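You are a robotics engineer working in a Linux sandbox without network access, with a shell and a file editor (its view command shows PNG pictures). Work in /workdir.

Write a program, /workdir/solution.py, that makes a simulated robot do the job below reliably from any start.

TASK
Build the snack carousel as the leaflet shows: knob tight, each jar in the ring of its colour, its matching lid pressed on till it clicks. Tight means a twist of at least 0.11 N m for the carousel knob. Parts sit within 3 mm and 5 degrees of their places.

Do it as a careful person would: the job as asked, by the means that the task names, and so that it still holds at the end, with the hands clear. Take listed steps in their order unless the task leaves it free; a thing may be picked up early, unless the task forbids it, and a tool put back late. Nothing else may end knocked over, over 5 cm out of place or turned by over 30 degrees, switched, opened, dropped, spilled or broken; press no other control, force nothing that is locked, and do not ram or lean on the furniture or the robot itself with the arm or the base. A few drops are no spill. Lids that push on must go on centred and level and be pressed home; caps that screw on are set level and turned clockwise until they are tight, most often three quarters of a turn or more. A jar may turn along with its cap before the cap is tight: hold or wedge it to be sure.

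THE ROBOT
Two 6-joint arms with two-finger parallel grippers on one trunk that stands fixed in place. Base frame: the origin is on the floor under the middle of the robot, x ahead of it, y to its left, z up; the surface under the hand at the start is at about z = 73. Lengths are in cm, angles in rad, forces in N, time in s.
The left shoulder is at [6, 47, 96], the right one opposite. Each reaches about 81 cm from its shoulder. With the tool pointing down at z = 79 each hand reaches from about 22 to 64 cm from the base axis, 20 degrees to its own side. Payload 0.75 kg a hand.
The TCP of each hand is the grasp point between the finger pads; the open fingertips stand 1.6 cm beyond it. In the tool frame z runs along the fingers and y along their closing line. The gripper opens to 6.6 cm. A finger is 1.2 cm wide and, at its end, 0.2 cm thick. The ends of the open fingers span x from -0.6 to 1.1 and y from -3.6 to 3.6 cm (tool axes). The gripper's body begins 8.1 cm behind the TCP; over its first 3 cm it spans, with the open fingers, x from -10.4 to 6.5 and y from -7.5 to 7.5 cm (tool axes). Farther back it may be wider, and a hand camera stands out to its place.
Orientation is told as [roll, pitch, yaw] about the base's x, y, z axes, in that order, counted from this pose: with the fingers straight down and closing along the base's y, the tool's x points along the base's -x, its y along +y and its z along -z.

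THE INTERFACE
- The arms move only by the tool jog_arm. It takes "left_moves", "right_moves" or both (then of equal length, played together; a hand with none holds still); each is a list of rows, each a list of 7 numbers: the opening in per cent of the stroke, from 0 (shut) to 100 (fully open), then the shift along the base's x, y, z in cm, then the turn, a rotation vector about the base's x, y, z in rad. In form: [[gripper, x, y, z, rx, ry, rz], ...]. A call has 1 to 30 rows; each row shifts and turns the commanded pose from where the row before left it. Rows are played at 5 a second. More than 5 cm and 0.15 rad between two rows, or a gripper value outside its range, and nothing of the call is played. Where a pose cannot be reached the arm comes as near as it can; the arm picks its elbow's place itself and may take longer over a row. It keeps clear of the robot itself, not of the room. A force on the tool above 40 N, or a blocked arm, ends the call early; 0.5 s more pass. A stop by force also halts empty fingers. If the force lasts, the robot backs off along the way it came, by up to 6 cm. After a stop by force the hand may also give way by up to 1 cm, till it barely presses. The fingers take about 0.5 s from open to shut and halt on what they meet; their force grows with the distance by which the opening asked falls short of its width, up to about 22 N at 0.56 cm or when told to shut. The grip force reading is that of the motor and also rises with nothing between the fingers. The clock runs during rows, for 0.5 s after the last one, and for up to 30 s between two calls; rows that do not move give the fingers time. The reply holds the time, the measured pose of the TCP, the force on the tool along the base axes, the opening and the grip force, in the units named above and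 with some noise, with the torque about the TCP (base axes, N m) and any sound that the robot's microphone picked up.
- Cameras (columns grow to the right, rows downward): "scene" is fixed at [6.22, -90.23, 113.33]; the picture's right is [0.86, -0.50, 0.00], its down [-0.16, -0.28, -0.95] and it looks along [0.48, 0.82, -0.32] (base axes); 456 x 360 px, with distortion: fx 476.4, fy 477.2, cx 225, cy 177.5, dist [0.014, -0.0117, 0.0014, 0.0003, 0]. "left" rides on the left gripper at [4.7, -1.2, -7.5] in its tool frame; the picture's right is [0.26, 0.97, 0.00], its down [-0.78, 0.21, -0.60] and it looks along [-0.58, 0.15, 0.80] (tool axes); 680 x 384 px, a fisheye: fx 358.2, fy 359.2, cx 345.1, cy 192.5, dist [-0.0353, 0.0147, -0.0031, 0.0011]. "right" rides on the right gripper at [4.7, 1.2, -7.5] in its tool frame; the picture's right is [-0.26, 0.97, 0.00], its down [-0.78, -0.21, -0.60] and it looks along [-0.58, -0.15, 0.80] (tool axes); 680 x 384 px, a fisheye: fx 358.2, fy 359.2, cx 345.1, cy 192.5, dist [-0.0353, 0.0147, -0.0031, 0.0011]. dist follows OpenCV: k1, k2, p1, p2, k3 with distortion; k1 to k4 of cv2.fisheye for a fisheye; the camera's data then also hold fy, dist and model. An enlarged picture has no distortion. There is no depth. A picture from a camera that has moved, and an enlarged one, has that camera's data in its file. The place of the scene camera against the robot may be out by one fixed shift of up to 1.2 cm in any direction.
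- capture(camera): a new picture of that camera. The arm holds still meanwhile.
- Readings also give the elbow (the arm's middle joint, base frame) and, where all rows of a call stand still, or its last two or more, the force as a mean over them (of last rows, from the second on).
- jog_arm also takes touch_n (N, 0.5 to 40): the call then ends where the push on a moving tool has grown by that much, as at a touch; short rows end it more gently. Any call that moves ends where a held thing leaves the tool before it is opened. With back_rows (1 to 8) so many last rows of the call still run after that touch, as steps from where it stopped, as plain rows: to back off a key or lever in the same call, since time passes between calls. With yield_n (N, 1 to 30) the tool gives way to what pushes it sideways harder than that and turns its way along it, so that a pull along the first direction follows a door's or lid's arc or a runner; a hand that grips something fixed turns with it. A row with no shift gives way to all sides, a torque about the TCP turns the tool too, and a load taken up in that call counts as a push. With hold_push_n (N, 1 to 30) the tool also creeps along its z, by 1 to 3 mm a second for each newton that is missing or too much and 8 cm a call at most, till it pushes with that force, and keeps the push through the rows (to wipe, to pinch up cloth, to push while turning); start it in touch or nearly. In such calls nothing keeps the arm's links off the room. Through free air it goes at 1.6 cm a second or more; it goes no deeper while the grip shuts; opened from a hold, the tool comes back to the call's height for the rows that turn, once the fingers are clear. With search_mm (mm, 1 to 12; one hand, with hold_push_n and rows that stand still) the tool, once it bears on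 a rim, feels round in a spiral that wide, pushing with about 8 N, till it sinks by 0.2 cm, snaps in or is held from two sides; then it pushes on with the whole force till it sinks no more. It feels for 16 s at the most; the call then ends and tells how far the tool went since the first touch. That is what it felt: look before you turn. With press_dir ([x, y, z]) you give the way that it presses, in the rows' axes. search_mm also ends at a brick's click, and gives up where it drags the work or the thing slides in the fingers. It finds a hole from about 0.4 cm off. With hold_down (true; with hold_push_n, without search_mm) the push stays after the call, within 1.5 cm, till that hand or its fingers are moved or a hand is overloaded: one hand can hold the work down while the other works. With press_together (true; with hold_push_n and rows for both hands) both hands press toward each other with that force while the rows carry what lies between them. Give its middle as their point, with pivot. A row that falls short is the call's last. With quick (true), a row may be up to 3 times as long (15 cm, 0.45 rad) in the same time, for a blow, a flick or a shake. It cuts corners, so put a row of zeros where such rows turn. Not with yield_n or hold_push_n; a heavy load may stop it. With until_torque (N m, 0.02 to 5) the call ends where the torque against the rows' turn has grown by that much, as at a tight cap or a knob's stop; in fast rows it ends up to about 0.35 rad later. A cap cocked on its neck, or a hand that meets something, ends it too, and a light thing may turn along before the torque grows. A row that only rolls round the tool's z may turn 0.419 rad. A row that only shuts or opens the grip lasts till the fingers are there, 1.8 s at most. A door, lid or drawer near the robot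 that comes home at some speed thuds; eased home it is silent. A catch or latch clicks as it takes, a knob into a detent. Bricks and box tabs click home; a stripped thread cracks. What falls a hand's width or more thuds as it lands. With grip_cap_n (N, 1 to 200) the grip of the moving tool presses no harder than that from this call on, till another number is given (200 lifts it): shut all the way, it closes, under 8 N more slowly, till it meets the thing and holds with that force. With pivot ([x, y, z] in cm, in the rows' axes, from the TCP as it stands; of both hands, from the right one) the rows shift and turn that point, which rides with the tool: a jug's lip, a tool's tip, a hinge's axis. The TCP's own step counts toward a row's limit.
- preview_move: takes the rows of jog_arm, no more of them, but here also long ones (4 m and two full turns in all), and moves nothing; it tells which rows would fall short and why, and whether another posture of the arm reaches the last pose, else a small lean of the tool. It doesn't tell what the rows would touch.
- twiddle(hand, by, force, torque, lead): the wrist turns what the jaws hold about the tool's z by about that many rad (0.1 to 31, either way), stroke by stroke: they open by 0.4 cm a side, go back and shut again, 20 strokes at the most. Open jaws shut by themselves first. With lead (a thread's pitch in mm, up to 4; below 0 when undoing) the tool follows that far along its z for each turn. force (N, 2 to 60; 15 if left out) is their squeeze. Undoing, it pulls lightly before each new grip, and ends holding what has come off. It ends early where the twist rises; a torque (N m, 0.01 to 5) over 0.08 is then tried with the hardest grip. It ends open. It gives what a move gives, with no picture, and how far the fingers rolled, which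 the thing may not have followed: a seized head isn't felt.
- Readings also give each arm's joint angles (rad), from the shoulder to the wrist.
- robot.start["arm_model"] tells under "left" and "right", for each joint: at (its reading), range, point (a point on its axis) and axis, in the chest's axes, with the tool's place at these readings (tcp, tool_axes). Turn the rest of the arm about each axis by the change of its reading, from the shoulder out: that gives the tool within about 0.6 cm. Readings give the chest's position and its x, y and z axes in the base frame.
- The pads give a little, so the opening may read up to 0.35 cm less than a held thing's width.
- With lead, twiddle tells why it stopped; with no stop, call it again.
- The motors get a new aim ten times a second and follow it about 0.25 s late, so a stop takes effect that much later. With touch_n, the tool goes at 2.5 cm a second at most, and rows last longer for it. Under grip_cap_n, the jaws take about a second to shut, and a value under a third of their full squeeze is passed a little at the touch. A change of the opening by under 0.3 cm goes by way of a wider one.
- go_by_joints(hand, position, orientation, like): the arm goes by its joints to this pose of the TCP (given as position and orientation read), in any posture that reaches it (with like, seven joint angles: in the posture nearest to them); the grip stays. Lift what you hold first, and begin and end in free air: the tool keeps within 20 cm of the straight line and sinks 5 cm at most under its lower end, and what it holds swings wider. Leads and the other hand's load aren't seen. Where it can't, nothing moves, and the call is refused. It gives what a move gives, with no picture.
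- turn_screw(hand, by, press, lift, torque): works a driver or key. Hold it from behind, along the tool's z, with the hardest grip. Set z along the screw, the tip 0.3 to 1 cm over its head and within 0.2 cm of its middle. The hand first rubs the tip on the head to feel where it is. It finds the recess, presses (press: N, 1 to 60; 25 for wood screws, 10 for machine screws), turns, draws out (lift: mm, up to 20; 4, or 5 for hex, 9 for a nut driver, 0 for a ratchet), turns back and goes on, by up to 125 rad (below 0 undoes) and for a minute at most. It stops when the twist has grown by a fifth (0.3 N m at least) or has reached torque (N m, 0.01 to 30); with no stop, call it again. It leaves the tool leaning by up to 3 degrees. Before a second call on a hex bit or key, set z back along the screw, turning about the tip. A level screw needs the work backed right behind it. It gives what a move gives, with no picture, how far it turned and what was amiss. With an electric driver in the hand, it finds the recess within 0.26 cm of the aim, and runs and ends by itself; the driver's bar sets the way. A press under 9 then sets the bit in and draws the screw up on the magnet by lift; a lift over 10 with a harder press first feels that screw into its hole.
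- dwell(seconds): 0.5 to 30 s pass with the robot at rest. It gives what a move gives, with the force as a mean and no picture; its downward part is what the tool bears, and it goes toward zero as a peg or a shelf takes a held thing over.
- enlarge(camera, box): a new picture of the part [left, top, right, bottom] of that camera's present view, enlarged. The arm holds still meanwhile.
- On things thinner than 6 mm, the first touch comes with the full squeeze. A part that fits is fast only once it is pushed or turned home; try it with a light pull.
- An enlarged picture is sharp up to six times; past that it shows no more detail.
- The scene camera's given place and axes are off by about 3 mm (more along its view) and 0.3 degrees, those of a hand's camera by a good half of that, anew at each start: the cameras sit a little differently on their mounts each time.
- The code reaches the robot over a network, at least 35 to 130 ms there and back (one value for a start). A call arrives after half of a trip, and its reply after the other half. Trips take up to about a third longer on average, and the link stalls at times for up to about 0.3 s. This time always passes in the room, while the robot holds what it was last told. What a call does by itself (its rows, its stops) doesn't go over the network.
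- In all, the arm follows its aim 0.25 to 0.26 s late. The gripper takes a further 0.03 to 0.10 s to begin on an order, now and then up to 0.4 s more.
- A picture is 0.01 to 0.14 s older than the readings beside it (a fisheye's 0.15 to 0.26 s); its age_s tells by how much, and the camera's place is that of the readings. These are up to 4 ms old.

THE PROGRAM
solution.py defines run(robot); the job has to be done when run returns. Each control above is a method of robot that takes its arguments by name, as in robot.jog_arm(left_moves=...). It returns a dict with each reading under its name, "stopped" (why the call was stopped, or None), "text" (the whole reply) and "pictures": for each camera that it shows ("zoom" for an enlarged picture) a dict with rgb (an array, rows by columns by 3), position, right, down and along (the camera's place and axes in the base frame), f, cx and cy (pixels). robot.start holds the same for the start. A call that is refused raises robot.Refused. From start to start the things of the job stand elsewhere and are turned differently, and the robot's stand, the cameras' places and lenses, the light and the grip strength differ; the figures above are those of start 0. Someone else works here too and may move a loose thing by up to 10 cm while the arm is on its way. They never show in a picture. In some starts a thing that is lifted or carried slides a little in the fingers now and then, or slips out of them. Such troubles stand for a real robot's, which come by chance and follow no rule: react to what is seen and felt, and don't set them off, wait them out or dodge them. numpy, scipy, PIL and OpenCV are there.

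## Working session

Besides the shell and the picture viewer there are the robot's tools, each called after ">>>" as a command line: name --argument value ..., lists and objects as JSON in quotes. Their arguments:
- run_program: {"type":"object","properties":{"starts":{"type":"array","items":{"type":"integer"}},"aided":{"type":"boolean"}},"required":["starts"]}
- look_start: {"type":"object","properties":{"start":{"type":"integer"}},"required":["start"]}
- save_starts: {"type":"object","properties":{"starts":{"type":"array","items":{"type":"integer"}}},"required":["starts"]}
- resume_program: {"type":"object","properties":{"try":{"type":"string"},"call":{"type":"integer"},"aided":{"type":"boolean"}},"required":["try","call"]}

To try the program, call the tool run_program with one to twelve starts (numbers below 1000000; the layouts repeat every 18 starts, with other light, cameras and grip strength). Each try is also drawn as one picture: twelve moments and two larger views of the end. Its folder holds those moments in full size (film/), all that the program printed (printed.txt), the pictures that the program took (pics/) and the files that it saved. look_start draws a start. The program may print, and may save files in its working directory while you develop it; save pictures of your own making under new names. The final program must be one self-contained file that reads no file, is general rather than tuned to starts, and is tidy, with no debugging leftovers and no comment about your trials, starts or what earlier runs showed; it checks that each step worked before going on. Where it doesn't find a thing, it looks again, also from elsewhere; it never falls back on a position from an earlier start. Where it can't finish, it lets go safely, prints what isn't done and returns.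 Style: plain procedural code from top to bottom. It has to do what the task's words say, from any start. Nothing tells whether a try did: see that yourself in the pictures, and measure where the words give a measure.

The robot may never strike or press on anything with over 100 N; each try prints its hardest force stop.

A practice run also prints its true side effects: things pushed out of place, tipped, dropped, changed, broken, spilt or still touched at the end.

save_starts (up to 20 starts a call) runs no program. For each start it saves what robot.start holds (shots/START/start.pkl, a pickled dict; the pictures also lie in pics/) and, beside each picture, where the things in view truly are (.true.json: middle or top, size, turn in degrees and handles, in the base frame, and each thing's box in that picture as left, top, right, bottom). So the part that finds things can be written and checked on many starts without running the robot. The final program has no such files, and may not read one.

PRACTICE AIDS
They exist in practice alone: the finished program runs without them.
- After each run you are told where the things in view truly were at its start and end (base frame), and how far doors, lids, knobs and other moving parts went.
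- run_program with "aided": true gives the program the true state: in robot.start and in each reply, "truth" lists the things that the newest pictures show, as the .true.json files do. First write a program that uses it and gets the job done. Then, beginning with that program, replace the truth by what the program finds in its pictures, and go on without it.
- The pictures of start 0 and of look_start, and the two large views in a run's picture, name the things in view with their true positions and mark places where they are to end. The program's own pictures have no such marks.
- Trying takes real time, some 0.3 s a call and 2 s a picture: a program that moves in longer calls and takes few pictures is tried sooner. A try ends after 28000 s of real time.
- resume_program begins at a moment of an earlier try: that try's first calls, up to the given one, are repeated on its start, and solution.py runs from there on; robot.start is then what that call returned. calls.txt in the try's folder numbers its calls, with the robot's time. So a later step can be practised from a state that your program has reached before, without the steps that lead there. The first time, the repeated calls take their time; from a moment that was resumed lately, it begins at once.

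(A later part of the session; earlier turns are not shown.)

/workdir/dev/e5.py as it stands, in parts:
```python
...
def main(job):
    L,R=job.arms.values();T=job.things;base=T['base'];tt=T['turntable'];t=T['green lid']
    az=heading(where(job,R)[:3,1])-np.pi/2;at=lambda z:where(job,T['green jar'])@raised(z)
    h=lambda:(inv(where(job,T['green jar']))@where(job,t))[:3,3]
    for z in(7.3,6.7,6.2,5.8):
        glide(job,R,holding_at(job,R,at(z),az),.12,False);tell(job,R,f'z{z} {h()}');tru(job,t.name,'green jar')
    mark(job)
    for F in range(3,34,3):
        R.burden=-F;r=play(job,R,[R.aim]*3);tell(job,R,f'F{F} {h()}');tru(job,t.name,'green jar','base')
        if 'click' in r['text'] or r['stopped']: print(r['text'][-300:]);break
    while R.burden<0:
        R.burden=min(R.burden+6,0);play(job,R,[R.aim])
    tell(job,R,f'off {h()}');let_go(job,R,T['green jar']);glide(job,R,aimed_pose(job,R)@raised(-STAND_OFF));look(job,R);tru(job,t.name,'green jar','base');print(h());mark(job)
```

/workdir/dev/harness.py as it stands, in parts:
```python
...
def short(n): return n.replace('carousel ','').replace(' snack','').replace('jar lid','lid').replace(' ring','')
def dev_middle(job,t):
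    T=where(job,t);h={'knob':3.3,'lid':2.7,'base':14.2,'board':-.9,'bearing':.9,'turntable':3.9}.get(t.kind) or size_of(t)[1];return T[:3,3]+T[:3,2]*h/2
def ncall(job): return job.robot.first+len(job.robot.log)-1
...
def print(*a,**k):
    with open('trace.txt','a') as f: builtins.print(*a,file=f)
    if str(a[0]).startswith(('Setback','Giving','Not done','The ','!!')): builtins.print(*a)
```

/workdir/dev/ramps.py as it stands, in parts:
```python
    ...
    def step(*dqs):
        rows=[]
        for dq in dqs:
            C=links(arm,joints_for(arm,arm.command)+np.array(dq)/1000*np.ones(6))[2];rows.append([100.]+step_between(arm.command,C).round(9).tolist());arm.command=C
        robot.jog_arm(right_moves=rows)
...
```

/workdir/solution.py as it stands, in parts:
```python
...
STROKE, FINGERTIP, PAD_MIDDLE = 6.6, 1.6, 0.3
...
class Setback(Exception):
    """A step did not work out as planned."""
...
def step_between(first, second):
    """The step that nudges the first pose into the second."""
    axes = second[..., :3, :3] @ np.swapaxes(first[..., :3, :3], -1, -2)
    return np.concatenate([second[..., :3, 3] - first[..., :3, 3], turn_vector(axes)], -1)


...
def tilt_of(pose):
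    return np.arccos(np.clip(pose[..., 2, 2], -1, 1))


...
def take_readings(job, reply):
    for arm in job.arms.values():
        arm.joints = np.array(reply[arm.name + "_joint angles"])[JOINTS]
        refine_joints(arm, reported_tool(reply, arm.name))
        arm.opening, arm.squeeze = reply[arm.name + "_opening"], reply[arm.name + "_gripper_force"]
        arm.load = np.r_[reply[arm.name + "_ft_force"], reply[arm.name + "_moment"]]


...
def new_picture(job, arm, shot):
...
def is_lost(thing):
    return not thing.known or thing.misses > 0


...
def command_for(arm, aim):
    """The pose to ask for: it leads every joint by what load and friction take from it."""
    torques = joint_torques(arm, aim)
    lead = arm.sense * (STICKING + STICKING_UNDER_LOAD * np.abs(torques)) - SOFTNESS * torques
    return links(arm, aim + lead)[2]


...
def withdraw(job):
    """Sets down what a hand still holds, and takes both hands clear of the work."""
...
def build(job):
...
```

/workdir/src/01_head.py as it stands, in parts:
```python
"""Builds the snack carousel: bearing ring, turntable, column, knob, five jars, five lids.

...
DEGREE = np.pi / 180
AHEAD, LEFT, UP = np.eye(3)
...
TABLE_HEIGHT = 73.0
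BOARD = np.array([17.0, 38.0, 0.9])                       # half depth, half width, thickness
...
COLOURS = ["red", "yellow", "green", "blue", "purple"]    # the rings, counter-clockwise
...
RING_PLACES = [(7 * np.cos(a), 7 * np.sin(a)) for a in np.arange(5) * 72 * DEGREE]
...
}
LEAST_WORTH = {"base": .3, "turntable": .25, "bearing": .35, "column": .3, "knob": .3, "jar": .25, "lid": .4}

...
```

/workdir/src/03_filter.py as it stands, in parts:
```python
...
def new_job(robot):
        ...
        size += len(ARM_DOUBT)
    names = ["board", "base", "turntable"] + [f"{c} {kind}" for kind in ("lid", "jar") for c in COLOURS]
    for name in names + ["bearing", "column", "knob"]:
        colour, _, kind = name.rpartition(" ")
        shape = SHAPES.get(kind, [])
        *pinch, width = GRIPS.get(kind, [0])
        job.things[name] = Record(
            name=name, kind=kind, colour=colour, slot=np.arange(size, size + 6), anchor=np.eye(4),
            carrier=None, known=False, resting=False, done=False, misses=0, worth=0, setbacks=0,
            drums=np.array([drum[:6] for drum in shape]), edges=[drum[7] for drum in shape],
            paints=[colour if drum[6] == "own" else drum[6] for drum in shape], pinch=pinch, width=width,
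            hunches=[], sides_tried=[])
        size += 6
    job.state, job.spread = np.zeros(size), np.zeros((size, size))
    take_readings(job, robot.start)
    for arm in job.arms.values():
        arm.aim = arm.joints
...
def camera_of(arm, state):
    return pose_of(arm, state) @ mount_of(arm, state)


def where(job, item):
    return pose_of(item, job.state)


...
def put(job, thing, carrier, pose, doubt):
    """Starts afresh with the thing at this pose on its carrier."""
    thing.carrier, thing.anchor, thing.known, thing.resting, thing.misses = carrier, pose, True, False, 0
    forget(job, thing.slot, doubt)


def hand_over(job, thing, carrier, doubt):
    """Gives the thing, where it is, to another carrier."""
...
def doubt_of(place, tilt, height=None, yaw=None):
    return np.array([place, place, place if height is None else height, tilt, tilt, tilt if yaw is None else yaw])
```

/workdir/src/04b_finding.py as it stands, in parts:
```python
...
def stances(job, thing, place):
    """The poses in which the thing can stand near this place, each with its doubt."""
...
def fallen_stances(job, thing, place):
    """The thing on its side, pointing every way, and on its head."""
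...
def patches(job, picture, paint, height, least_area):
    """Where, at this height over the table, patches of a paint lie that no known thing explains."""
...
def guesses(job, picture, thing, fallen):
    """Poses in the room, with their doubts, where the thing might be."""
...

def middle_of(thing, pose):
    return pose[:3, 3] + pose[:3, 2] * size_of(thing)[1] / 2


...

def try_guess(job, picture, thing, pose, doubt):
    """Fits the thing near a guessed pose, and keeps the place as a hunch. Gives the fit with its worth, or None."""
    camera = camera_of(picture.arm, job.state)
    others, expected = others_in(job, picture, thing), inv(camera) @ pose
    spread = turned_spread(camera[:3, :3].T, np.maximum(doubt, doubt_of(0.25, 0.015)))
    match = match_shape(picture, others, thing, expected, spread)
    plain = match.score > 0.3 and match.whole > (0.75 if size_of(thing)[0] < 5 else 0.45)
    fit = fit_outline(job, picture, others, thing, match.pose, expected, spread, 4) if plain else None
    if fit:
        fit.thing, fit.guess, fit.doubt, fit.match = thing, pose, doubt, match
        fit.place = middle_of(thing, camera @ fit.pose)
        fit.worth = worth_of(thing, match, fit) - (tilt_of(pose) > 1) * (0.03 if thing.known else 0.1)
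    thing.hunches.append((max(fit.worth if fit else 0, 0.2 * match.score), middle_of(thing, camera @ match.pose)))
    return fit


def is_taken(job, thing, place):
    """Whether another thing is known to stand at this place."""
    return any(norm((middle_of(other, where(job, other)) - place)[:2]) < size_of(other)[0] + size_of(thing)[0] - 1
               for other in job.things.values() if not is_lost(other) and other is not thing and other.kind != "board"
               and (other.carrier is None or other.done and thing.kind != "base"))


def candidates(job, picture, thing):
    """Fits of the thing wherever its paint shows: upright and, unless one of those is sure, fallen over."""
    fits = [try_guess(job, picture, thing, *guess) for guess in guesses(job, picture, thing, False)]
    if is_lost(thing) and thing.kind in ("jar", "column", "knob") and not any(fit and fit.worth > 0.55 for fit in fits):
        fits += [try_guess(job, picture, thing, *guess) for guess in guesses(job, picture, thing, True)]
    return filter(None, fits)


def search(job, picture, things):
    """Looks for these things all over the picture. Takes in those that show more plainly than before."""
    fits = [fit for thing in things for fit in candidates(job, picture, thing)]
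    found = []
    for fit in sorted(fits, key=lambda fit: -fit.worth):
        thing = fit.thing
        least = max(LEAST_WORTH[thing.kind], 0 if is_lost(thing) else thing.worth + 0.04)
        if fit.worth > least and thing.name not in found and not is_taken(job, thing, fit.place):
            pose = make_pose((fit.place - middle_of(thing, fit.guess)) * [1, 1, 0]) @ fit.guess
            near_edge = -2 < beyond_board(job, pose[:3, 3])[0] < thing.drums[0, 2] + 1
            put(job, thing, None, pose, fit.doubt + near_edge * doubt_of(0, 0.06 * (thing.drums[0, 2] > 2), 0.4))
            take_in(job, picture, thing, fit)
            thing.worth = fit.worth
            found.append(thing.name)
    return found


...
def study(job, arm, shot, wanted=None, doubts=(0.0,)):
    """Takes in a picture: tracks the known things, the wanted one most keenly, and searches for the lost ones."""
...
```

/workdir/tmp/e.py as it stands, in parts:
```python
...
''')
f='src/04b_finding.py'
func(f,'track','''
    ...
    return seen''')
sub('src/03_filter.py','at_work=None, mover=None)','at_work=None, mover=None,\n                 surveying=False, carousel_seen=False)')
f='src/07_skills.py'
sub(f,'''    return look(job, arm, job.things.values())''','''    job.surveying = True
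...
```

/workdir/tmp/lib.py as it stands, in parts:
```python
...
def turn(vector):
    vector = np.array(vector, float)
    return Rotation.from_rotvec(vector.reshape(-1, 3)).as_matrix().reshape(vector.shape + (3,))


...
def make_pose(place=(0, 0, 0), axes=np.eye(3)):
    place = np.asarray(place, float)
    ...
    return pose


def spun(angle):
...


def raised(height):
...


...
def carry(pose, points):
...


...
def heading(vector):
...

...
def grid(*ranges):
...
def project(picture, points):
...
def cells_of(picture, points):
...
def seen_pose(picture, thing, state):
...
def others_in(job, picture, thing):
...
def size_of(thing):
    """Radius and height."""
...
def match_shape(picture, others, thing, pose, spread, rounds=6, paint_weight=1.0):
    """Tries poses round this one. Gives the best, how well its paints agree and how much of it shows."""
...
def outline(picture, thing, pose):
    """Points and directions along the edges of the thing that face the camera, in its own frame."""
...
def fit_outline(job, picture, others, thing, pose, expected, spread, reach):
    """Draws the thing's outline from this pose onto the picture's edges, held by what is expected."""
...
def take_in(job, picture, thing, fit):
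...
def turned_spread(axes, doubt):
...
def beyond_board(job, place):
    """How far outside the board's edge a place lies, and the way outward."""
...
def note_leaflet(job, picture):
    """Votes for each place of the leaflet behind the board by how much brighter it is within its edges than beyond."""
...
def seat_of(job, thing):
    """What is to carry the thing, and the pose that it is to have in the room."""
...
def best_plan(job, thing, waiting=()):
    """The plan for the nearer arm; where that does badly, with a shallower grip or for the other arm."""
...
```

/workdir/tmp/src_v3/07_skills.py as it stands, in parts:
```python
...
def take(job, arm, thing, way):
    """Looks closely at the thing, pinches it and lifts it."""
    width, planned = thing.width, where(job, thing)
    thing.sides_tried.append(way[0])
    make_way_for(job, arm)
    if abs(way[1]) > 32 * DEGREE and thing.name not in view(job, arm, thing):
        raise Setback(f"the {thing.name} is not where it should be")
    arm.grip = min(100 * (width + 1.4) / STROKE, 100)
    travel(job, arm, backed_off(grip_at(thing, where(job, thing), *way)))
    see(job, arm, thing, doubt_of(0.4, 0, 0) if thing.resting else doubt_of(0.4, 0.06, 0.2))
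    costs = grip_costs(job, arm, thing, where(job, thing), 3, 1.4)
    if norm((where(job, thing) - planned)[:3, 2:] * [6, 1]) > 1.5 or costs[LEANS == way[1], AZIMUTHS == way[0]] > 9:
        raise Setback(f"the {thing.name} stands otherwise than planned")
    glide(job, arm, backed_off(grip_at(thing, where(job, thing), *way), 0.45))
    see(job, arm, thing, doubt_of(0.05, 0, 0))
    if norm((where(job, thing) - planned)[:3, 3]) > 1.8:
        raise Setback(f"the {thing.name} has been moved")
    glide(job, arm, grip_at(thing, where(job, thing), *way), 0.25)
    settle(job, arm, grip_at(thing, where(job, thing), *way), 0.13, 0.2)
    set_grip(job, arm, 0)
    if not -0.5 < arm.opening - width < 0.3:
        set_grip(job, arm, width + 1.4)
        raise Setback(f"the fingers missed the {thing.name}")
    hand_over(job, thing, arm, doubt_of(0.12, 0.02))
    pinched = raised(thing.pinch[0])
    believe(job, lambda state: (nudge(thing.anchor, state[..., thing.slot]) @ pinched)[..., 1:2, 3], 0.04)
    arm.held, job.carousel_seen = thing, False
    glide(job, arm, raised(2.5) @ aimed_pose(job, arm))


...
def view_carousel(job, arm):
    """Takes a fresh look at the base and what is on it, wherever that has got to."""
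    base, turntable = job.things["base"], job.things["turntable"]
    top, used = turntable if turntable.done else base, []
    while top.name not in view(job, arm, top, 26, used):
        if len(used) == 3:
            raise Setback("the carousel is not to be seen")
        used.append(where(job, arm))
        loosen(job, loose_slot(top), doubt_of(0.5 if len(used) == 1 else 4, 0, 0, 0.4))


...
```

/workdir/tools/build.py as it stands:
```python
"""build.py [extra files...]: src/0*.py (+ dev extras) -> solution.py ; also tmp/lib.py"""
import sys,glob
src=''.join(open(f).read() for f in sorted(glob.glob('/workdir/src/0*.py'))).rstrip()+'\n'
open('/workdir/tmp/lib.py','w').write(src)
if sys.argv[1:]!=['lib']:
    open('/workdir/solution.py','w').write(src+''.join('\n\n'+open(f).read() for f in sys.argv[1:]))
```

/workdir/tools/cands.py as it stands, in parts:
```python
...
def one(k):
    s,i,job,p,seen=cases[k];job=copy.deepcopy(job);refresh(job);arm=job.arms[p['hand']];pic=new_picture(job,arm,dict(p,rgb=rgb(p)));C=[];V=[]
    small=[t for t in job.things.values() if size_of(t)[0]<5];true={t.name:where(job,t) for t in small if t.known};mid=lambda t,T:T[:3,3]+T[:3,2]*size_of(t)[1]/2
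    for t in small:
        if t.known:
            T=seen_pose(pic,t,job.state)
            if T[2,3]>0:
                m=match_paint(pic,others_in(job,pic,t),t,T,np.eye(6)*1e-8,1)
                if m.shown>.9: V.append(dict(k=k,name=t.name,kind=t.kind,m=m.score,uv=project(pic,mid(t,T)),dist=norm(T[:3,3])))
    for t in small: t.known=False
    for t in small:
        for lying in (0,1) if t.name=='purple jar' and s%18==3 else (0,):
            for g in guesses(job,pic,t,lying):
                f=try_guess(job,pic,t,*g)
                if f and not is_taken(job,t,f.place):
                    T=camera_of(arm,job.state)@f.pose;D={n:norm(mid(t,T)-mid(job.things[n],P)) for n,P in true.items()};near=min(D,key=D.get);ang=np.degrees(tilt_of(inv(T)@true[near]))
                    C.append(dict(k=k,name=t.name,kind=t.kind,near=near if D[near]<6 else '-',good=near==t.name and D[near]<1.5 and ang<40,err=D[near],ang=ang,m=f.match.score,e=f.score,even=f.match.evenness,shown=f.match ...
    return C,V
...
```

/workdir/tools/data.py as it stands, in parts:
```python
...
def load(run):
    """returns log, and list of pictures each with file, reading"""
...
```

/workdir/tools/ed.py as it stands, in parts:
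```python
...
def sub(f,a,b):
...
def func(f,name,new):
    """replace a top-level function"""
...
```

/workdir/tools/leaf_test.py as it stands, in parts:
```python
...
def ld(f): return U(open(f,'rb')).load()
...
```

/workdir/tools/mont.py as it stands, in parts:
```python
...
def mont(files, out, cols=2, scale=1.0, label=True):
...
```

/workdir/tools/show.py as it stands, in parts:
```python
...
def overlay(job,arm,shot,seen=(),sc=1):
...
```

```bash
cd /workdir/tools; cat >> fake.py <<'E'
LEAF={12:(22.2,10.5,-5),2:(20.7,7.5,2),3:(23.7,.5,6),7:(23.7,-3,7),1:(19.5,5,0),6:(21,.5,2),14:(22.2,-5,0),17:(23.1,-2,5),4:(22.2,6,-3),8:(21.3,2.5,-2),0:(22.5,5.5,6),10:(19.8,8.5,0),15:(23.7,7,-5),13:(22.8,-8,7),5:(23.4,3,2)}
_fj=fake_job
def fake_job(s):
    job=_fj(s);x,y,a=LEAF.get(s%18,(20,5,0));job.leaflet=make_pose([x,y,-.9])@spun(a*DEGREE);return job
def built(job,names):
    for n in names:
        t=job.things[n];c,seat=seat_of(job,t);put(job,t,c,inv(where(job,c))@seat,doubt_of(0,0));t.done=True
E
cat > lying_map.py <<'E'
from fake import *
s=int(sys.argv[1]);job=fake_job(s);built(job,['bearing','turntable','column','knob','red jar','purple jar'])
for t in job.things.values():
    if t.colour and not t.done: t.known=False
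t=job.things['green jar'];L=where(job,job.things['board'])@job.leaflet
def cost(p,a):
    spot=make_pose([*p[:2],73+.9*(beyond_board(job,np.r_[p[:2],74])[0]<0)])
    put(job,t,None,spot@spun(a)@make_pose(2.7*UP,turn(np.pi/2*LEFT))@raised(-3.5),doubt_of(0,0));pl=best_plan(job,t)
    return '%4.0f/%4.0f%s'%(min(pl.cost,999),pl.way[1]/DEGREE,'*' if pl.in_two_goes else ' ') if np.isfinite(pl.cost) else '    -     '
print('against the foot')
for y in (-20,-17,-14,-11,-8,-5):
    print(np.round(carry(L,np.array([[-2.2,y,0]]))[0,:2]),*[cost(carry(L,np.array([[-2.2-3.5*abs(np.sin(d)),y,0]]))[0],heading(L[:3,1])+a+d) for a in (0,np.pi) for d in (-.5,-.2,0,.2,.5)])
print('free')
for p in [(72,-30),(76,-30),(80,-32),(72,-45),(78,-45),(82,-45),(60,-58),(24,-40),(22,-20),(24,-10),(47,-13.5),(55,-11),(36,-9)]:
    print(p,*[cost(np.array(p),a) for a in np.arange(8)*np.pi/4])
E
OMP_NUM_THREADS=1 python3 lying_map.py 7
```

```text
against the foot
[ 67. -23.]    9/ 110*   10/  90*   10/  90*    8/  70*    6/  65*    2/  40     3/  40     8/  50*    8/  60*    7/  90*
[ 67. -20.]    9/ 110*   10/  90*   10/  90*    9/  90*    7/ -90*    3/  40     3/  40     8/  50*    8/  60*    7/  90*
[ 67. -17.]    9/ 110*   11/ -90*   10/  90*    9/  90*    8/ -90*    3/  40     4/  40     8/  50*    8/  65*    7/  90*
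[ 66. -14.]   11/ 110*   12/ 110*   11/ -90*   11/ -90*    8/  90*    3/  40     6/  40     8/  50*    8/  65*    9/  90*
[ 66. -11.]   11/ 130*   13/ 110*   13/ 110*   11/  90*   12/  90*    3/  40     6/  40     8/  55*    9/  70*    9/  90*
[66. -8.]   12/ 130*   17/-110*   16/-110*   14/ 110*     -         3/  40     7/  40     9/  60*   11/ -70*   10/  90*
free
(72, -30)   12/ 130*   11/-130*   10/  90*    6/  40     3/  40     1/  40     7/  65*   12/-110*
(76, -30)     -          -        19/ 110*   11/ -70*    6/ -50*    3/  40    10/ -70*     -     
(80, -32)     -          -          -          -         9/  40    12/  40      -          -     
(72, -45)   10/ 130*    9/-110*    8/  70*    3/  40     3/  40     1/  40     7/  65*    9/-110*
(78, -45)     -        20/ 130*   15/ -90*    5/  40     3/  40     5/  40    13/ -90*   20/ 130*
(82, -45)     -          -          -          -        11/  40      -          -          -     
(60, -58)    6/  90*    5/  60*    1/  40     1/  40     5/ -50*    1/  40     5/  50*    6/  90*
(24, -40)    1/  40     2/  40     5/  40     7/ -90*    8/  90*    7/ -90*    1/  40     1/  40 
(22, -20)    2/  40     2/  40     9/  70*    9/ -90*    8/  90*    9/ -90*    9/ -70*    2/  40 
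(24, -10)    5/  55*    5/  60*    8/  65*    7/ -90*    7/  90*    7/ -90*    5/  40     2/  40 
(47, -13.5)    8/  70*   11/  90*    7/  90*    6/  40    10/ -90*    5/ -50*    1/  40     1/  40 
(55, -11)    7/  90*   12/ 130*   13/-130*    6/ -70*    7/  40     4/  40     1/  40     5/  60*
(36, -9)    5/  50*    6/  90*    8/ -70*    3/  40     5/ -50*    5/ -70*    1/  40     3/  40 
```

```bash
cd /workdir
grep -E "^> (advance|take|tighten)" runs/029_start115/trace.txt | sed -n 8,22p; for r in 029_start103 029_start113 029_start111 029_start112; do grep -E "^> (advance|tighten)" runs/$r/trace.txt | grep -A1 tighten | tr '\n' ' '; echo; done
cat > dev/inject2.py <<'E'
import glob,re
DROPS={'bearing':1,'turntable':0,'column':1,'knob':1,'jar':2,'lid':1};DROPPED={}
RNG=np.random.default_rng(SEED)
_play=play
def play(job,arm,aims):
    t=arm.held
    if t and len(aims)>11 and DROPPED.get(t.name,0)<DROPS[t.kind] and job.__dict__.get('carrying'):
        DROPPED[t.name]=DROPPED.get(t.name,0)+1;rows=[];n=min(int(RNG.uniform(*SPAN)*len(aims)),28);t.setbacks=0;t.sides_tried=[]
        for k,aim in enumerate(aims[:n+2]):
            arm.sense=np.clip(arm.sense+(aim-arm.aim)/0.0006,-1,1);command=command_for(arm,aim);step=step_between(arm.command,command)
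            rows.append([0.0 if k<n else float(min(100,100*(t.width+.5)/STROKE))]+step.round(7).tolist());arm.aim,arm.command=aim,command
        job.robot.jog_arm(**{arm.name+'_moves':rows})
        r=job.robot.jog_arm(**{arm.name+'_moves':[[0.0]*7]*4});take_readings(job,r)
        print('!! dropped',t.name,f'row {n}/{len(aims)} from',where(job,t)[:3,3],'call',ncall(job))
        return _play(job,arm,[arm.aim])
    return _play(job,arm,aims)
_bo=bring_over
def bring_over(job,arm,az):
    job.carrying=True
    try: return _bo(job,arm,az)
    finally: job.carrying=False
def true_now(job,thing):
    tr=[t for n,k,r in job.robot.log for t in r.get('truth',[]) if short(t['name'])==thing.name];return (tr[-1]['centre'],tr[-1]['tilt']) if tr else None
_fit_all=fit_all
def fit_all(job,names):
    names=[n for n in names if not n.endswith('lid') or job.things[n.replace('lid','jar')].done]
    while names:
        try: return _fit_all(job,names)
        except Setback as s:
            print('!! GAVE UP',s,true_now(job,job.at_work));withdraw(job);names=[n for n in names if job.things[n].setbacks<TRIES]
_take=take
def take(job,arm,thing,way):
    if thing.name in DROPPED: print('!!  believed',dev_middle(job,thing),'tilt %.0f'%(tilt_of(where(job,thing))/DEGREE),'true',true_now(job,thing))
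    return _take(job,arm,thing,way)
_find=find
def find(job,thing):
    _find(job,thing)
    if is_lost(thing): thing.setbacks+=TRIES;raise Setback('not found')
TRIES=6
LEAF={12:(22.2,10.5,-5),2:(20.7,7.5,2),3:(23.7,.5,6),7:(23.7,-3,7),1:(19.5,5,0),6:(21,.5,2),14:(22.2,-5,0),17:(23.1,-2,5),4:(22.2,6,-3),8:(21.3,2.5,-2),0:(22.5,5.5,6),10:(19.8,8.5,0),15:(23.7,7,-5),13:(22.8,-8,7),5:(23.4,3,2)}
_dj=dev_job
def dev_job(robot,resume=None):
    job=_dj(robot,resume)
    if resume and 'leaflet' not in job.__dict__:
        d=f'/workdir/runs/{resume[0]}/jobs';job.leaflet_votes=0;job.leaflet=None
        for n in sorted(int(re.findall(r'shot(\d+)',f)[0]) for f in glob.glob(d+'/shot*.pkl'))[:10]:
            j=pickle.load(open(f'{d}/at{n}.pkl','rb'));name,shot,*_=pickle.load(open(f'{d}/shot{n}.pkl','rb'));j.leaflet_votes,j.leaflet=job.leaflet_votes,job.leaflet
            note_leaflet(j,new_picture(j,j.arms[name],shot));job.leaflet_votes,job.leaflet=j.leaflet_votes,j.leaflet
    return job
E
```

```text
> take @90 left column [-80.  25.]
> advance @98 
> advance @118 
> take @118 left knob [-120.   25.]
> advance @127 
> advance @141 
> tighten @141 left knob
> advance @307 
> take @310 right purple jar [20.  5.]
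> advance @319 
> advance @334 
> take @334 right red jar [ 0. 20.]
> advance @341 
> advance @358 
> take @368 right green jar [30. 10.]
> tighten @134 left knob > advance @301  
> tighten @151 left knob > advance @317  
> tighten @153 left knob > advance @353  
> tighten @138 left knob > advance @315  
```

```bash
cd /workdir && echo "RESUME=('029_start115',307);SEED=1;SPAN=(.2,.9)" > dev/opt.py && python3 tools/build.py dev/harness.py dev/opt.py dev/inject2.py
```

```text
(no output)
```

>>> resume_program --try "029_start115" --call 307 --aided true

```text
start 115: the program ran to its end; ended at 2207 s after 611 calls; force stops 0; side effects: carousel purple jar was dropped, not set down; carousel blue jar was dropped, not set down; carousel green jar was dropped, not set down; picture: runs/036_start115/film.png
truly, at the start (base frame, cm): carousel base middle [47.0, 0.0, 81.0], turned -90.0 degrees; bearing ring middle [26.6, 16.8, 74.3], turned 15.0 degrees; carousel turntable middle [46.7, 34.5, 75.8], turned 97.0 degrees; carousel column middle [28.9, -4.1, 76.9], turned 136.0 degrees; red snack jar middle [61.7, -45.7, 76.5], turned 149.0 degrees; yellow snack jar middle [46.8, -40.8, 76.9], turned 174.0 degrees; green snack jar middle [56.0, -16.5, 77.4], turned -92.0 degrees; blue snack jar middle [68.7, -31.4, 76.5], turned 179.0 degrees; purple snack jar middle [56.0, -33.8, 77.4], turned -64.0 degrees; carousel knob middle [27.5, 37.3, 75.5], turned -93.0 degrees; red jar lid middle [44.8, -25.4, 75.2], turned 127.0 degrees; yellow jar lid middle [30.6, 3.0, 75.2], turned -96.0 degrees; green jar lid middle [30.2, -38.7, 75.1], turned 63.0 degrees; blue jar lid middle [28.5, -29.3, 75.2], turned -161.0 degrees; purple jar lid middle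 [26.1, -17.0, 75.2], turned -90.0 degrees; carousel board middle [43.5, 0.0, 73.4], turned -90.0 degrees
truly, at the end (base frame, cm): carousel base middle [47.3, -0.2, 81.0], turned -90.0 degrees; carousel turntable middle [47.3, -0.2, 78.6], turned 31.0 degrees; carousel column middle [47.3, -0.2, 83.6], turned 175.0 degrees; red snack jar middle [51.8, -7.0, 80.7], turned -128.0 degrees; yellow snack jar middle [54.1, 1.4, 80.7], turned 57.0 degrees; green snack jar middle [47.1, 6.8, 80.2], turned 90.0 degrees; blue snack jar middle [40.8, 2.6, 80.6], turned -168.0 degrees; purple snack jar middle [42.7, -5.4, 80.8], turned 31.0 degrees; carousel knob middle [47.3, -0.2, 88.4], turned 26.0 degrees; red jar lid middle [44.9, -25.5, 75.2], turned 127.0 degrees; yellow jar lid middle [49.7, -1.4, 80.5], turned 19.0 degrees; green jar lid middle [30.3, -38.9, 75.1], turned 62.0 degrees; blue jar lid middle [40.8, 2.7, 84.4], turned 165.0 degrees; purple jar lid middle [42.6, -5.2, 84.7], turned -174.0 degrees
!! dropped purple jar row 12/22 from [ 48.18 -11.85  84.11] call 319
Setback: the purple jar slipped out of the fingers.
!! dropped red jar row 23/27 from [49.41 -6.41 80.03] call 337
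Setback: the red jar slipped out of the fingers.
Setback: not found.
!! GAVE UP the red jar could not be fitted ([51.0, -8.9, 80.8], 73)
!! dropped blue jar row 9/33 from [ 61.84 -17.    87.84] call 409
Setback: the blue jar slipped out of the fingers.
!! dropped yellow jar row 22/26 from [40.27 -2.08 80.17] call 446
!! dropped green jar row 13/33 from [48.08 -7.48 90.46] call 485
Setback: the green jar slipped out of the fingers.
Setback: not found.
!! GAVE UP the green jar could not be fitted ([40.7, -2.7, 80.4], 105)
!!  believed [ 58.79 -32.5   76.61] tilt 89 true ([58.9, -32.8, 76.6], 89)
!!  believed [ 55.91 -31.48  76.6 ] tilt 89 true ([56.1, -31.8, 76.6], 90)
!! dropped blue jar row 16/34 from [ 47.52 -15.57  85.62] call 578
Setback: the blue jar slipped out of the fingers.
!!  believed [ 43.85 -17.6   76.69] tilt 91 true ([44.0, -17.9, 76.6], 90)
!!  believed [ 55.47 -31.6   77.48] tilt 1 true ([55.6, -31.8, 77.4], 0)
!!  believed [ 67.15 -26.49  75.74] tilt 90 true ([67.2, -26.8, 75.7], 90)
!!  believed [ 55.66 -31.31  76.74] tilt 90 true ([55.9, -31.7, 76.6], 90)
!! dropped purple jar row 26/34 from [43.06 -5.67 89.41] call 660
Setback: the purple jar slipped out of the fingers.
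!!  believed [ 29.4  -14.88  76.75] tilt 91 true ([29.5, -15.4, 76.6], 90)
!!  believed [ 55.55 -31.66  77.58] tilt 0 true ([55.7, -31.9, 77.4], 0)
Setback: the purple lid stands otherwise than planned.
!! dropped blue lid row 11/24 from [ 39.56 -12.44  89.35] call 724
Setback: the blue lid slipped out of the fingers.
!!  believed [ 38.18 -15.6   75.24] tilt 0 true ([38.3, -16.0, 75.2], 0)
!! dropped yellow lid row 11/19 from [45.49 -6.44 93.59] call 792
Setback: the yellow lid slipped out of the fingers.
Setback: not found.
!! GAVE UP the yellow lid could not be fitted ([45.4, -2.2, 80.5], 110)
!! dropped purple lid row 10/48 from [ 28.68 -12.77  84.37] call 859
Setback: the purple lid slipped out of the fingers.
!!  believed [ 28.88 -14.84  75.25] tilt 0 true ([29.1, -15.3, 75.2], 0)
Not done: red jar, green jar, red lid, yellow lid, green lid.
```

```bash
cd /workdir && cat tools/ov.py; grep -E "look (3(3[89]|4|5)|4(8[6-9]|9)|79[3-9]|80)" runs/036_start115/trace.txt | cut -c1-110 | head -30
```

```text
"""ov.py run calls... [-c cols] [-s scale] [-raw]: overlays of looks of a dev run -> tmp/a.png"""
from show import *
import glob
a=sys.argv[1:];opt={'-c':2,'-s':1.0}
for k in opt:
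    if k in a: i=a.index(k);opt[k]=float(a[i+1]);del a[i:i+2]
raw='-raw' in a;a=[x for x in a if x!='-raw']
run=glob.glob('/workdir/runs/'+a[0]+'*')[0];ims=[]
for n in a[1:]:
    job=pickle.load(open(f'{run}/jobs/at{n}.pkl','rb'));pre=pickle.load(open(f'{run}/jobs/pre{n}.pkl','rb'));hand,shot,wanted,tr=pickle.load(open(f'{run}/jobs/shot{n}.pkl','rb'))
    seen=job.seen if hasattr(job,'seen') else [k for k,t in job.things.items() if t.sightings>pre.things[k].sightings]
    im=cv2.resize(shot['rgb'][:,:,::-1],None,fx=opt['-s'],fy=opt['-s']) if raw else overlay(job,job.arms[hand],shot,seen,opt['-s'])
    im=np.ascontiguousarray(im);cv2.putText(im,n,(4,16),0,.55,(0,255,255),2);ims.append(im)
mont(ims,'/workdir/tmp/a.png',int(opt['-c']),1)
  look 342 r bo tu yeli grja puja co kn | miss ['red jar']
  look 344 r bo tu yeli grja blja puja co kn | miss ['red jar']
  look 346 r bo tu puli puja co kn | miss ['red jar']
  look 348 r bo tu reli grli blli yeja grja blja co kn puja | miss ['red jar']
  look 350 r bo tu reli yeja grja puja co | miss ['red jar']
  look 352 r bo tu yeli grja | miss ['red jar']
  look 354 r bo tu puli grja puja co kn | miss ['red jar']
  look 356 r bo puli yeja grja blja | miss ['red jar']
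  look 358 r bo ba tu reli yeli grli blli grja puja | miss ['red jar']
  look 490 r bo tu reli yeja co kn blja | miss ['red jar', 'green jar']
  look 492 r bo tu reli blja co kn | miss ['red jar', 'green jar', 'purple jar']
  look 494 r bo ba tu yeja co kn | miss ['red jar', 'green jar', 'purple jar']
  look 496 r bo tu grli blli puli blja co kn puja | miss ['red jar', 'green jar']
  look 498 r bo puli blja puja | miss ['red jar', 'green jar']
  look 797 r bo tu blli yeja blja puja co kn | miss ['yellow lid', 'red jar', 'green jar']
  look 799 r bo tu reli blli yeja blja co kn | miss ['yellow lid', 'red jar', 'green jar']
  look 801 r bo yeja puja co kn | miss ['yellow lid', 'red jar', 'green jar']
  look 803 r bo tu blli yeja blja puja co kn | miss ['yellow lid', 'red jar', 'green jar']
  look 805 r bo puli | miss ['yellow lid', 'red jar', 'green jar']
  look 807 r bo ba tu reli grli yeja | miss ['yellow lid', 'red jar', 'green jar']
  look 809 r bo tu reli grli puli yeja kn | miss ['yellow lid', 'red jar', 'green jar']
```

```bash
cd /workdir && python3 tools/build.py lib && OMP_NUM_THREADS=1 python3 tools/ov.py 036 342 344 346 490 492 494 797 799 803 -c 3 -s 0.7 -raw
```

```text
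(no output)
```

View /workdir/tmp/a.png

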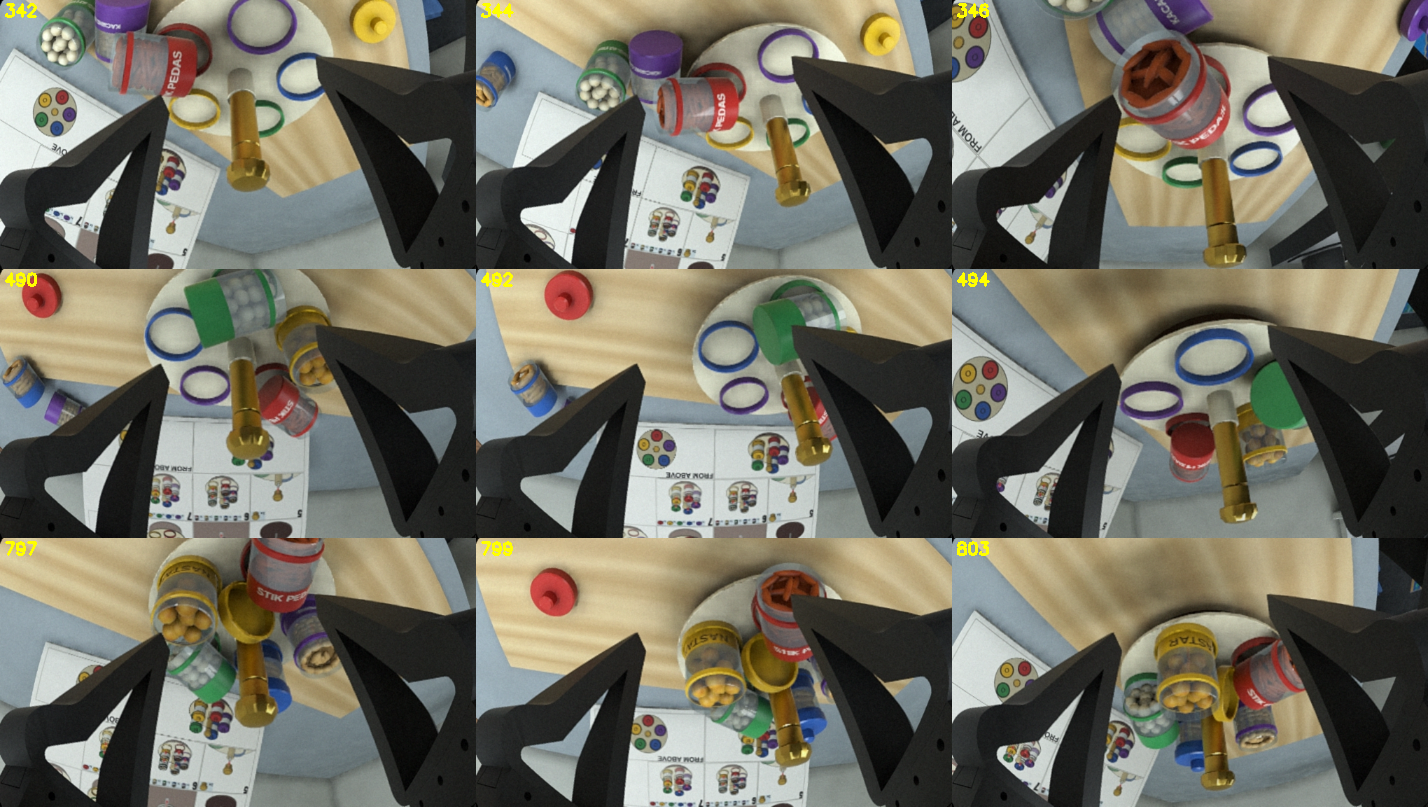

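```bash
cd /workdir/tools && python3 - <<'E'
from ed import *
F='src/04b_finding.py'
sub(F,'def middle_of(','''def carousel_top(job):
    return job.things["turntable" if job.things["turntable"].done else "base"]


def perches(job, picture, thing):
    """How the thing may have landed on the carousel, on its seat or beside it: poses, doubts and carriers."""
    top, (carrier, seat) = carousel_top(job), seat_of(job, thing)
    middle = where(job, top)[:3, 3] + UP
    rise = middle[2] - TABLE_HEIGHT - BOARD[2]
    poses = [raised(rise) @ pose for place in patches(job, picture, thing.paints[0], rise + 2, 2)
             if norm((place - middle)[:2]) < size_of(top)[0] + 1
             for pose, _ in stances(job, thing, place)[:1] + fallen_stances(job, thing, place)[:6]]
    return [(seat, doubt_of(0.6, 0.12, 0.4), carrier)] + [
        (pose, doubt_of(1.5, 0.2, 0.4, 0.4), top) for pose in poses if thing.kind in TALL or tilt_of(pose) < 1]


def middle_of(''')
sub(F,'def try_guess(job, picture, thing, pose, doubt):','def try_guess(job, picture, thing, pose, doubt, carrier=None):')
sub(F,'fit.thing, fit.guess, fit.doubt, fit.match = thing, pose, doubt, match','fit.thing, fit.guess, fit.doubt, fit.carrier, fit.match = thing, pose, doubt, carrier, match')
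func(F,'candidates','''
def candidates(job, picture, thing):
    """Fits of the thing wherever its paint shows: upright and, unless one of those is sure, as it may have fallen."""
    fits = [try_guess(job, picture, thing, *guess) for guess in guesses(job, picture, thing, False)]
    if is_lost(thing) and size_of(thing)[0] < 5 and not any(fit and fit.worth > 0.55 for fit in fits):
        if thing.kind in TALL:
            fits += [try_guess(job, picture, thing, *guess) for guess in guesses(job, picture, thing, True)]
        if thing.lifted:
            fits += [try_guess(job, picture, thing, *guess) for guess in perches(job, picture, thing)]
    return filter(None, fits)
''')
sub(F,'''        if fit.worth > least and thing.name not in found and not is_taken(job, thing, fit.place):
''','''        likely = fit.worth > least + 0.05 if fit.carrier else fit.worth > least and not is_taken(job, thing, fit.place)
        if likely and thing.name not in found:
''')
sub(F,'''            take_in(job, picture, thing, fit)
            thing.worth = fit.worth
''','''            take_in(job, picture, thing, fit)
            if fit.carrier:
                hand_over(job, thing, fit.carrier, doubt_of(0.1, 0.03))
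            thing.worth = fit.worth
''')
sub('src/01_head.py','LEAST_WORTH =','''TALL = ["jar", "column", "knob"]                          # these may come to lie on their sides
LEAST_WORTH =''')
sub('src/03_filter.py','known=False, resting=False, done=False,','known=False, resting=False, lifted=False, done=False,')
S='src/07_skills.py'
sub(S,'arm.held, job.carousel_seen = thing, False','arm.held, thing.lifted, job.carousel_seen = thing, True, False')
sub(S,'''    base, turntable = job.things["base"], job.things["turntable"]
    top, used = turntable if turntable.done else base, []
''','''    top, used = carousel_top(job), []
''')
E
python3 build.py lib
cat > perch_test.py <<'E'
"""perch_test.py run calls...: re-study these looks with the present code"""
from leaf_test import *
run=glob.glob('/workdir/runs/'+sys.argv[1]+'*')[0];ims=[]
_tg=lib.try_guess;LOG=[]
def tg(job,pic,thing,*a):
    f=_tg(job,pic,thing,*a)
    if f and f.carrier: LOG.append((round(f.worth,2),thing.name,np.round(f.place,1).tolist()))
    return f
lib.try_guess=tg
for n in sys.argv[2:]:
    job=ld(f'{run}/jobs/pre{n}.pkl');hand,shot,wanted,tr=ld(f'{run}/jobs/shot{n}.pkl');tr={short(t['name']):t for t in tr}
    for t in job.things.values(): t.lifted=bool(t.misses)
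    lost=[t for t in job.things.values() if is_lost(t)];LOG.clear();t0=time.time()
    seen=study(job,job.arms[hand],shot,job.things[wanted[0]] if wanted else None,job.doubts)
    for t in lost:
        print(n,t.name,'FOUND %s t%.0f w%.2f on %s'%(middle(job,t),tilt_of(where(job,t))/DEGREE,t.worth,t.carrier and t.carrier.name) if t.name in seen else '-- best %s'%[(float(w),p) for w,m,p in sorted(LOG)[::-1] if m==t.name][:1],'| true',*((tr[t.name]['centre'],tr[t.name]['tilt']) if t.name in tr else ()),'%.0fs'%(time.time()-t0))
    ims.append(overlay(job,job.arms[hand],shot,seen))
mont(ims[:9],'/workdir/tmp/a.png',3,.7)
E
OMP_NUM_THREADS=1 python3 perch_test.py 036 342 344 346 348 350 352 354 490 492 494 496 797 799 803 324 326 414 416 729 731
```

```text
342 red jar -- best [(0.23, [48.8, -5.0, 79.7])] | true [51.0, -8.9, 80.8] 73 3s
344 red jar FOUND [50.92 -8.63 80.91] t72 w0.42 on turntable | true [51.0, -8.9, 80.8] 73 3s
346 red jar -- best [(0.18, [49.9, -6.5, 79.8])] | true [51.0, -8.9, 80.8] 73 3s
348 red jar -- best [(0.22, [50.2, -6.7, 79.4])] | true [51.0, -8.9, 80.8] 73 5s
350 red jar -- best [(0.05, [50.4, -8.3, 80.7])] | true [51.0, -8.9, 80.8] 73 4s
352 red jar -- best [] | true [51.0, -8.9, 80.8] 73 4s
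354 red jar -- best [] | true [51.0, -8.9, 80.8] 73 3s
490 red jar -- best [(0.17, [51.4, 7.4, 81.9])] | true [52.6, 7.2, 80.5] 76 6s
490 green jar -- best [] | true [40.7, -2.7, 80.4] 105 6s
492 red jar -- best [] | true [52.6, 7.2, 80.5] 76 5s
492 green jar -- best [] | true [40.7, -2.7, 80.4] 105 5s
494 red jar FOUND [51.32  4.47 79.94] t89 w0.37 on turntable | true [52.6, 7.2, 80.5] 76 5s
494 green jar -- best [] | true [40.7, -2.7, 80.4] 105 5s
494 purple jar -- best [(0.12, [53.0, -5.0, 81.3])] | true [67.2, -26.8, 75.7] 90 5s
496 red jar -- best [] | true [52.6, 7.2, 80.5] 76 6s
496 green jar -- best [(0.15, [43.4, -5.9, 80.4])] | true [40.7, -2.7, 80.4] 105 6s
496 purple jar FOUND [ 66.97 -26.4   75.72] t90 w0.44 on None | true [67.2, -26.8, 75.7] 90 6s
797 yellow lid -- best [(0.03, [46.8, -7.0, 84.7])] | true [45.4, -2.2, 80.5] 110 6s
797 red jar -- best [(0.07, [41.0, -3.1, 80.4])] | true [39.1, -2.7, 80.5] 77 6s
797 green jar FOUND [54.36 -1.42 80.14] t103 w0.38 on turntable | true [53.9, -2.1, 80.5] 101 6s
799 yellow lid -- best [(0.06, [46.6, -6.7, 84.3])] | true [45.4, -2.2, 80.5] 110 6s
799 red jar -- best [] | true [39.1, -2.7, 80.5] 77 6s
799 green jar -- best [(0.27, [55.3, 2.7, 81.3])] | true [53.9, -2.1, 80.5] 101 6s
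803 yellow lid -- best [(0.08, [45.7, -7.0, 84.7])] | true [45.4, -2.2, 80.5] 110 5s
803 red jar -- best [] | true [39.3, -2.6, 80.5] 78 5s
803 green jar FOUND [53.92 -0.33 81.52] t68 w0.44 on turntable | true [53.9, -2.0, 80.5] 101 5s
324 purple jar FOUND [ 52.81 -12.44  76.7 ] t90 w0.48 on None | true [52.9, -12.7, 76.6] 90 4s
326 green jar -- best [] | true [56.6, -16.7, 77.4] 0 2s
414 red jar -- best [] | true [51.0, -8.9, 80.8] 73 4s
414 blue jar -- best [] | true [57.3, -28.3, 76.6] 90 4s
416 red jar -- best [] | true [51.0, -8.9, 80.8] 73 2s
416 blue jar -- best [] | true [57.3, -28.3, 76.6] 90 2s
729 blue lid -- best [] | true [38.3, -16.0, 75.2] 0 4s
729 red jar -- best [(0.1, [52.1, -7.5, 81.2])] | true [52.7, -6.8, 80.8] 76 4s
729 green jar -- best [] | true [46.5, 6.8, 80.2] 102 4s
731 blue lid FOUND [ 38.15 -15.63  75.24] t0 w0.45 on None | true [38.3, -16.0, 75.2] 0 3s
731 red jar FOUND [49.27 -3.9  79.89] t104 w0.37 on turntable | true [52.7, -6.8, 80.8] 76 3s
731 green jar -- best [] | true [46.5, 6.8, 80.2] 102 3s
```

```bash
cd /workdir/tools && cat > perch_dbg.py <<'E'
from leaf_test import *
import copy
run=glob.glob('/workdir/runs/'+sys.argv[1]+'*')[0]
def without_ring(job,picture,thing,mode):
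    tt=job.things['turntable'];T=seen_pose(picture,tt,job.state)
    a,r,z=grid(np.arange(0,2*np.pi,.01),[2.8,3,3.2],np.arange(.4,1.6,.1)).T
    x,y=RING_PLACES[COLOURS.index(thing.colour)]
    m=np.zeros(picture.open.shape,np.uint8);m[cells_of(picture,carry(T,np.c_[x+r*np.cos(a),y+r*np.sin(a),z]))]=1
    m=cv2.dilate(m,np.ones((3,3)))>0;p=copy.copy(picture)
    if mode==1: p.open=picture.open&~m
    if mode==2: p.paints=picture.paints*~m
    if mode==3: p.paints=picture.paints*(1-.6*m)
    return p
tot={}
for n in sys.argv[2:]:
    job=ld(f'{run}/jobs/at{n}.pkl');hand,shot,wanted,tr=ld(f'{run}/jobs/shot{n}.pkl');tr={short(t['name']):t for t in tr};pic=new_picture(job,job.arms[hand],shot)
    for t in job.things.values():
        if not(is_lost(t) and t.kind=='jar' and t.name in tr and tr[t.name]['centre'][2]>79): continue
        out=[]
        for mode in (0,1,2,3):
            p=without_ring(job,pic,t,mode);G=perches(job,p,t);F=[f for f in (try_guess(job,p,t,*g) for g in G) if f];cam=camera_of(p.arm,job.state)
            ok=lambda f: norm(f.place-tr[t.name]['centre'])<1.1 and abs(tilt_of(cam@f.pose)/DEGREE-tr[t.name]['tilt'])<8
            g,b=max([f.worth for f in F if ok(f)]+[0]),max([f.worth for f in F if not ok(f)]+[0]);out.append('%2d %.2f %.2f'%(len(G),g,b))
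        print(n,t.name[:3],*out,sep=' | ')
E
OMP_NUM_THREADS=1 python3 perch_dbg.py 036 342 344 346 348 350 352 354 490 492 494 496 729 731 797 799 803
```

```text
342 | red |  8 0.00 0.23 | 15 0.00 0.00 | 15 0.00 0.11 | 15 0.10 0.10
344 | red | 15 0.42 0.16 | 22 0.00 0.00 | 22 0.24 0.19 | 22 0.29 0.14
346 | red |  8 0.00 0.18 |  8 0.00 0.14 |  8 0.23 0.16 |  8 0.33 0.15
348 | red |  8 0.00 0.15 | 15 0.00 0.21 | 15 0.00 0.09 | 15 0.00 0.22
350 | red |  8 0.00 0.05 | 15 0.00 0.00 | 15 0.12 0.04 | 15 0.18 0.09
352 | red |  8 0.00 0.00 |  8 0.00 0.00 |  8 0.00 0.00 |  8 0.00 0.00
354 | red |  8 0.00 0.00 |  8 0.00 0.00 |  8 0.00 0.00 |  8 0.00 0.00
490 | red |  8 0.00 0.20 | 15 0.00 0.21 | 15 0.00 0.18 | 15 0.00 0.10
490 | gre | 15 0.00 0.00 |  8 0.00 0.00 |  8 0.00 0.00 |  8 0.00 0.00
492 | red |  8 0.00 0.00 |  8 0.00 0.00 |  8 0.00 0.00 |  8 0.00 0.00
492 | gre |  8 0.00 0.00 | 15 0.00 0.00 | 15 0.00 0.00 | 15 0.00 0.00
494 | red |  8 0.00 0.37 |  1 0.00 0.00 |  1 0.00 0.00 |  1 0.00 0.00
494 | gre |  8 0.00 0.00 |  1 0.00 0.00 |  1 0.00 0.00 |  1 0.00 0.00
496 | red |  8 0.00 0.00 |  1 0.00 0.00 |  1 0.00 0.00 |  1 0.00 0.00
496 | gre |  8 0.00 0.13 |  8 0.00 0.13 |  8 0.00 0.14 |  8 0.00 0.14
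729 | red | 15 0.05 0.10 | 22 0.00 0.04 | 22 0.12 0.09 | 22 0.11 0.10
729 | gre | 15 0.00 0.00 |  8 0.00 0.00 |  8 0.00 0.00 |  8 0.00 0.00
731 | red |  8 0.00 0.42 |  8 0.00 0.00 |  8 0.00 0.24 |  8 0.00 0.28
731 | gre |  1 0.00 0.00 |  1 0.00 0.00 |  1 0.00 0.00 |  1 0.00 0.00
797 | red | 15 0.00 0.07 | 15 0.00 0.00 | 15 0.00 0.08 | 15 0.00 0.07
797 | gre | 15 0.38 0.22 |  8 0.00 0.14 |  8 0.00 0.24 |  8 0.00 0.24
799 | red | 15 0.00 0.00 |  8 0.00 0.00 |  8 0.00 0.00 |  8 0.00 0.00
799 | gre |  8 0.00 0.27 |  8 0.00 0.21 |  8 0.00 0.32 |  8 0.00 0.29
803 | red |  8 0.00 0.00 |  8 0.00 0.00 |  8 0.00 0.11 |  8 0.00 0.08
803 | gre | 15 0.00 0.44 |  8 0.00 0.45 |  8 0.00 0.44 |  8 0.00 0.44
```

```bash
cd /workdir/tools && sed '/^tot={}/,$d' perch_dbg.py > perch_dbg2.py && cat >> perch_dbg2.py <<'E'
ims=[]
for n in sys.argv[2:]:
    n,c=n.split(':');job=ld(f'{run}/jobs/at{n}.pkl');hand,shot,wanted,tr=ld(f'{run}/jobs/shot{n}.pkl');tr={short(t['name']):t for t in tr};pic=new_picture(job,job.arms[hand],shot)
    t=job.things[c+' jar'];cam=camera_of(pic.arm,job.state);others=others_in(job,pic,t);R=[]
    c0=np.array(tr[t.name]['centre'])+middle(job,job.things['turntable'])-tr['turntable']['centre']
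    for a in np.arange(12)*np.pi/6:
        E=inv(cam)@make_pose(c0)@spun(a)@make_pose(axes=turn(tr[t.name]['tilt']*DEGREE*LEFT))@raised(-3.5);sp=turned_spread(cam[:3,:3].T,doubt_of(.5,.03,.2,.2))
        m=match_shape(pic,others,t,E,sp);f=fit_outline(job,pic,others,t,m.pose,E,sp,4)
        if f: R.append((m.score*f.score,m,f))
    w,m,f=max(R,key=lambda r:r[0]);print(n,c,'match %.2f cover %.2f whole %.2f shown %.2f even %.2f fit %.2f'%(m.score,m.cover,m.whole,m.shown,m.evenness,f.score))
    im=shot['rgb'][:,:,::-1].copy()
    for u in project(pic,carry(f.pose,outline(pic,t,f.pose)[0])): cv2.circle(im,tuple(np.round(u).astype(int)),1,(255,0,255),-1)
    pm=np.uint8(pic.paints[COLOURS.index(c)]*200+55*pic.open);ims+=[im,np.dstack([pm]*3)]
mont(ims,'/workdir/tmp/a.png',4,.55)
E
OMP_NUM_THREADS=1 python3 perch_dbg2.py 036 342:red 346:red 348:red 490:green 492:green 731:red 797:green 803:green
```

```text
342 red match 0.86 cover 0.86 whole 0.72 shown 0.99 even 0.85 fit 0.57
346 red match 0.81 cover 0.81 whole 0.90 shown 1.00 even 0.73 fit 0.62
348 red match 0.79 cover 0.79 whole 0.71 shown 1.00 even 0.67 fit 0.62
490 green match 0.93 cover 0.93 whole 0.65 shown 0.97 even 0.80 fit 0.58
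492 green match 0.90 cover 0.90 whole 0.43 shown 0.67 even 0.83 fit 0.54
731 red match 0.83 cover 0.87 whole 0.75 shown 1.00 even 0.66 fit 0.62
797 green match 0.87 cover 0.88 whole 0.77 shown 0.98 even 0.72 fit 0.57
803 green match 0.82 cover 0.87 whole 0.74 shown 0.88 even 0.65 fit 0.74
```

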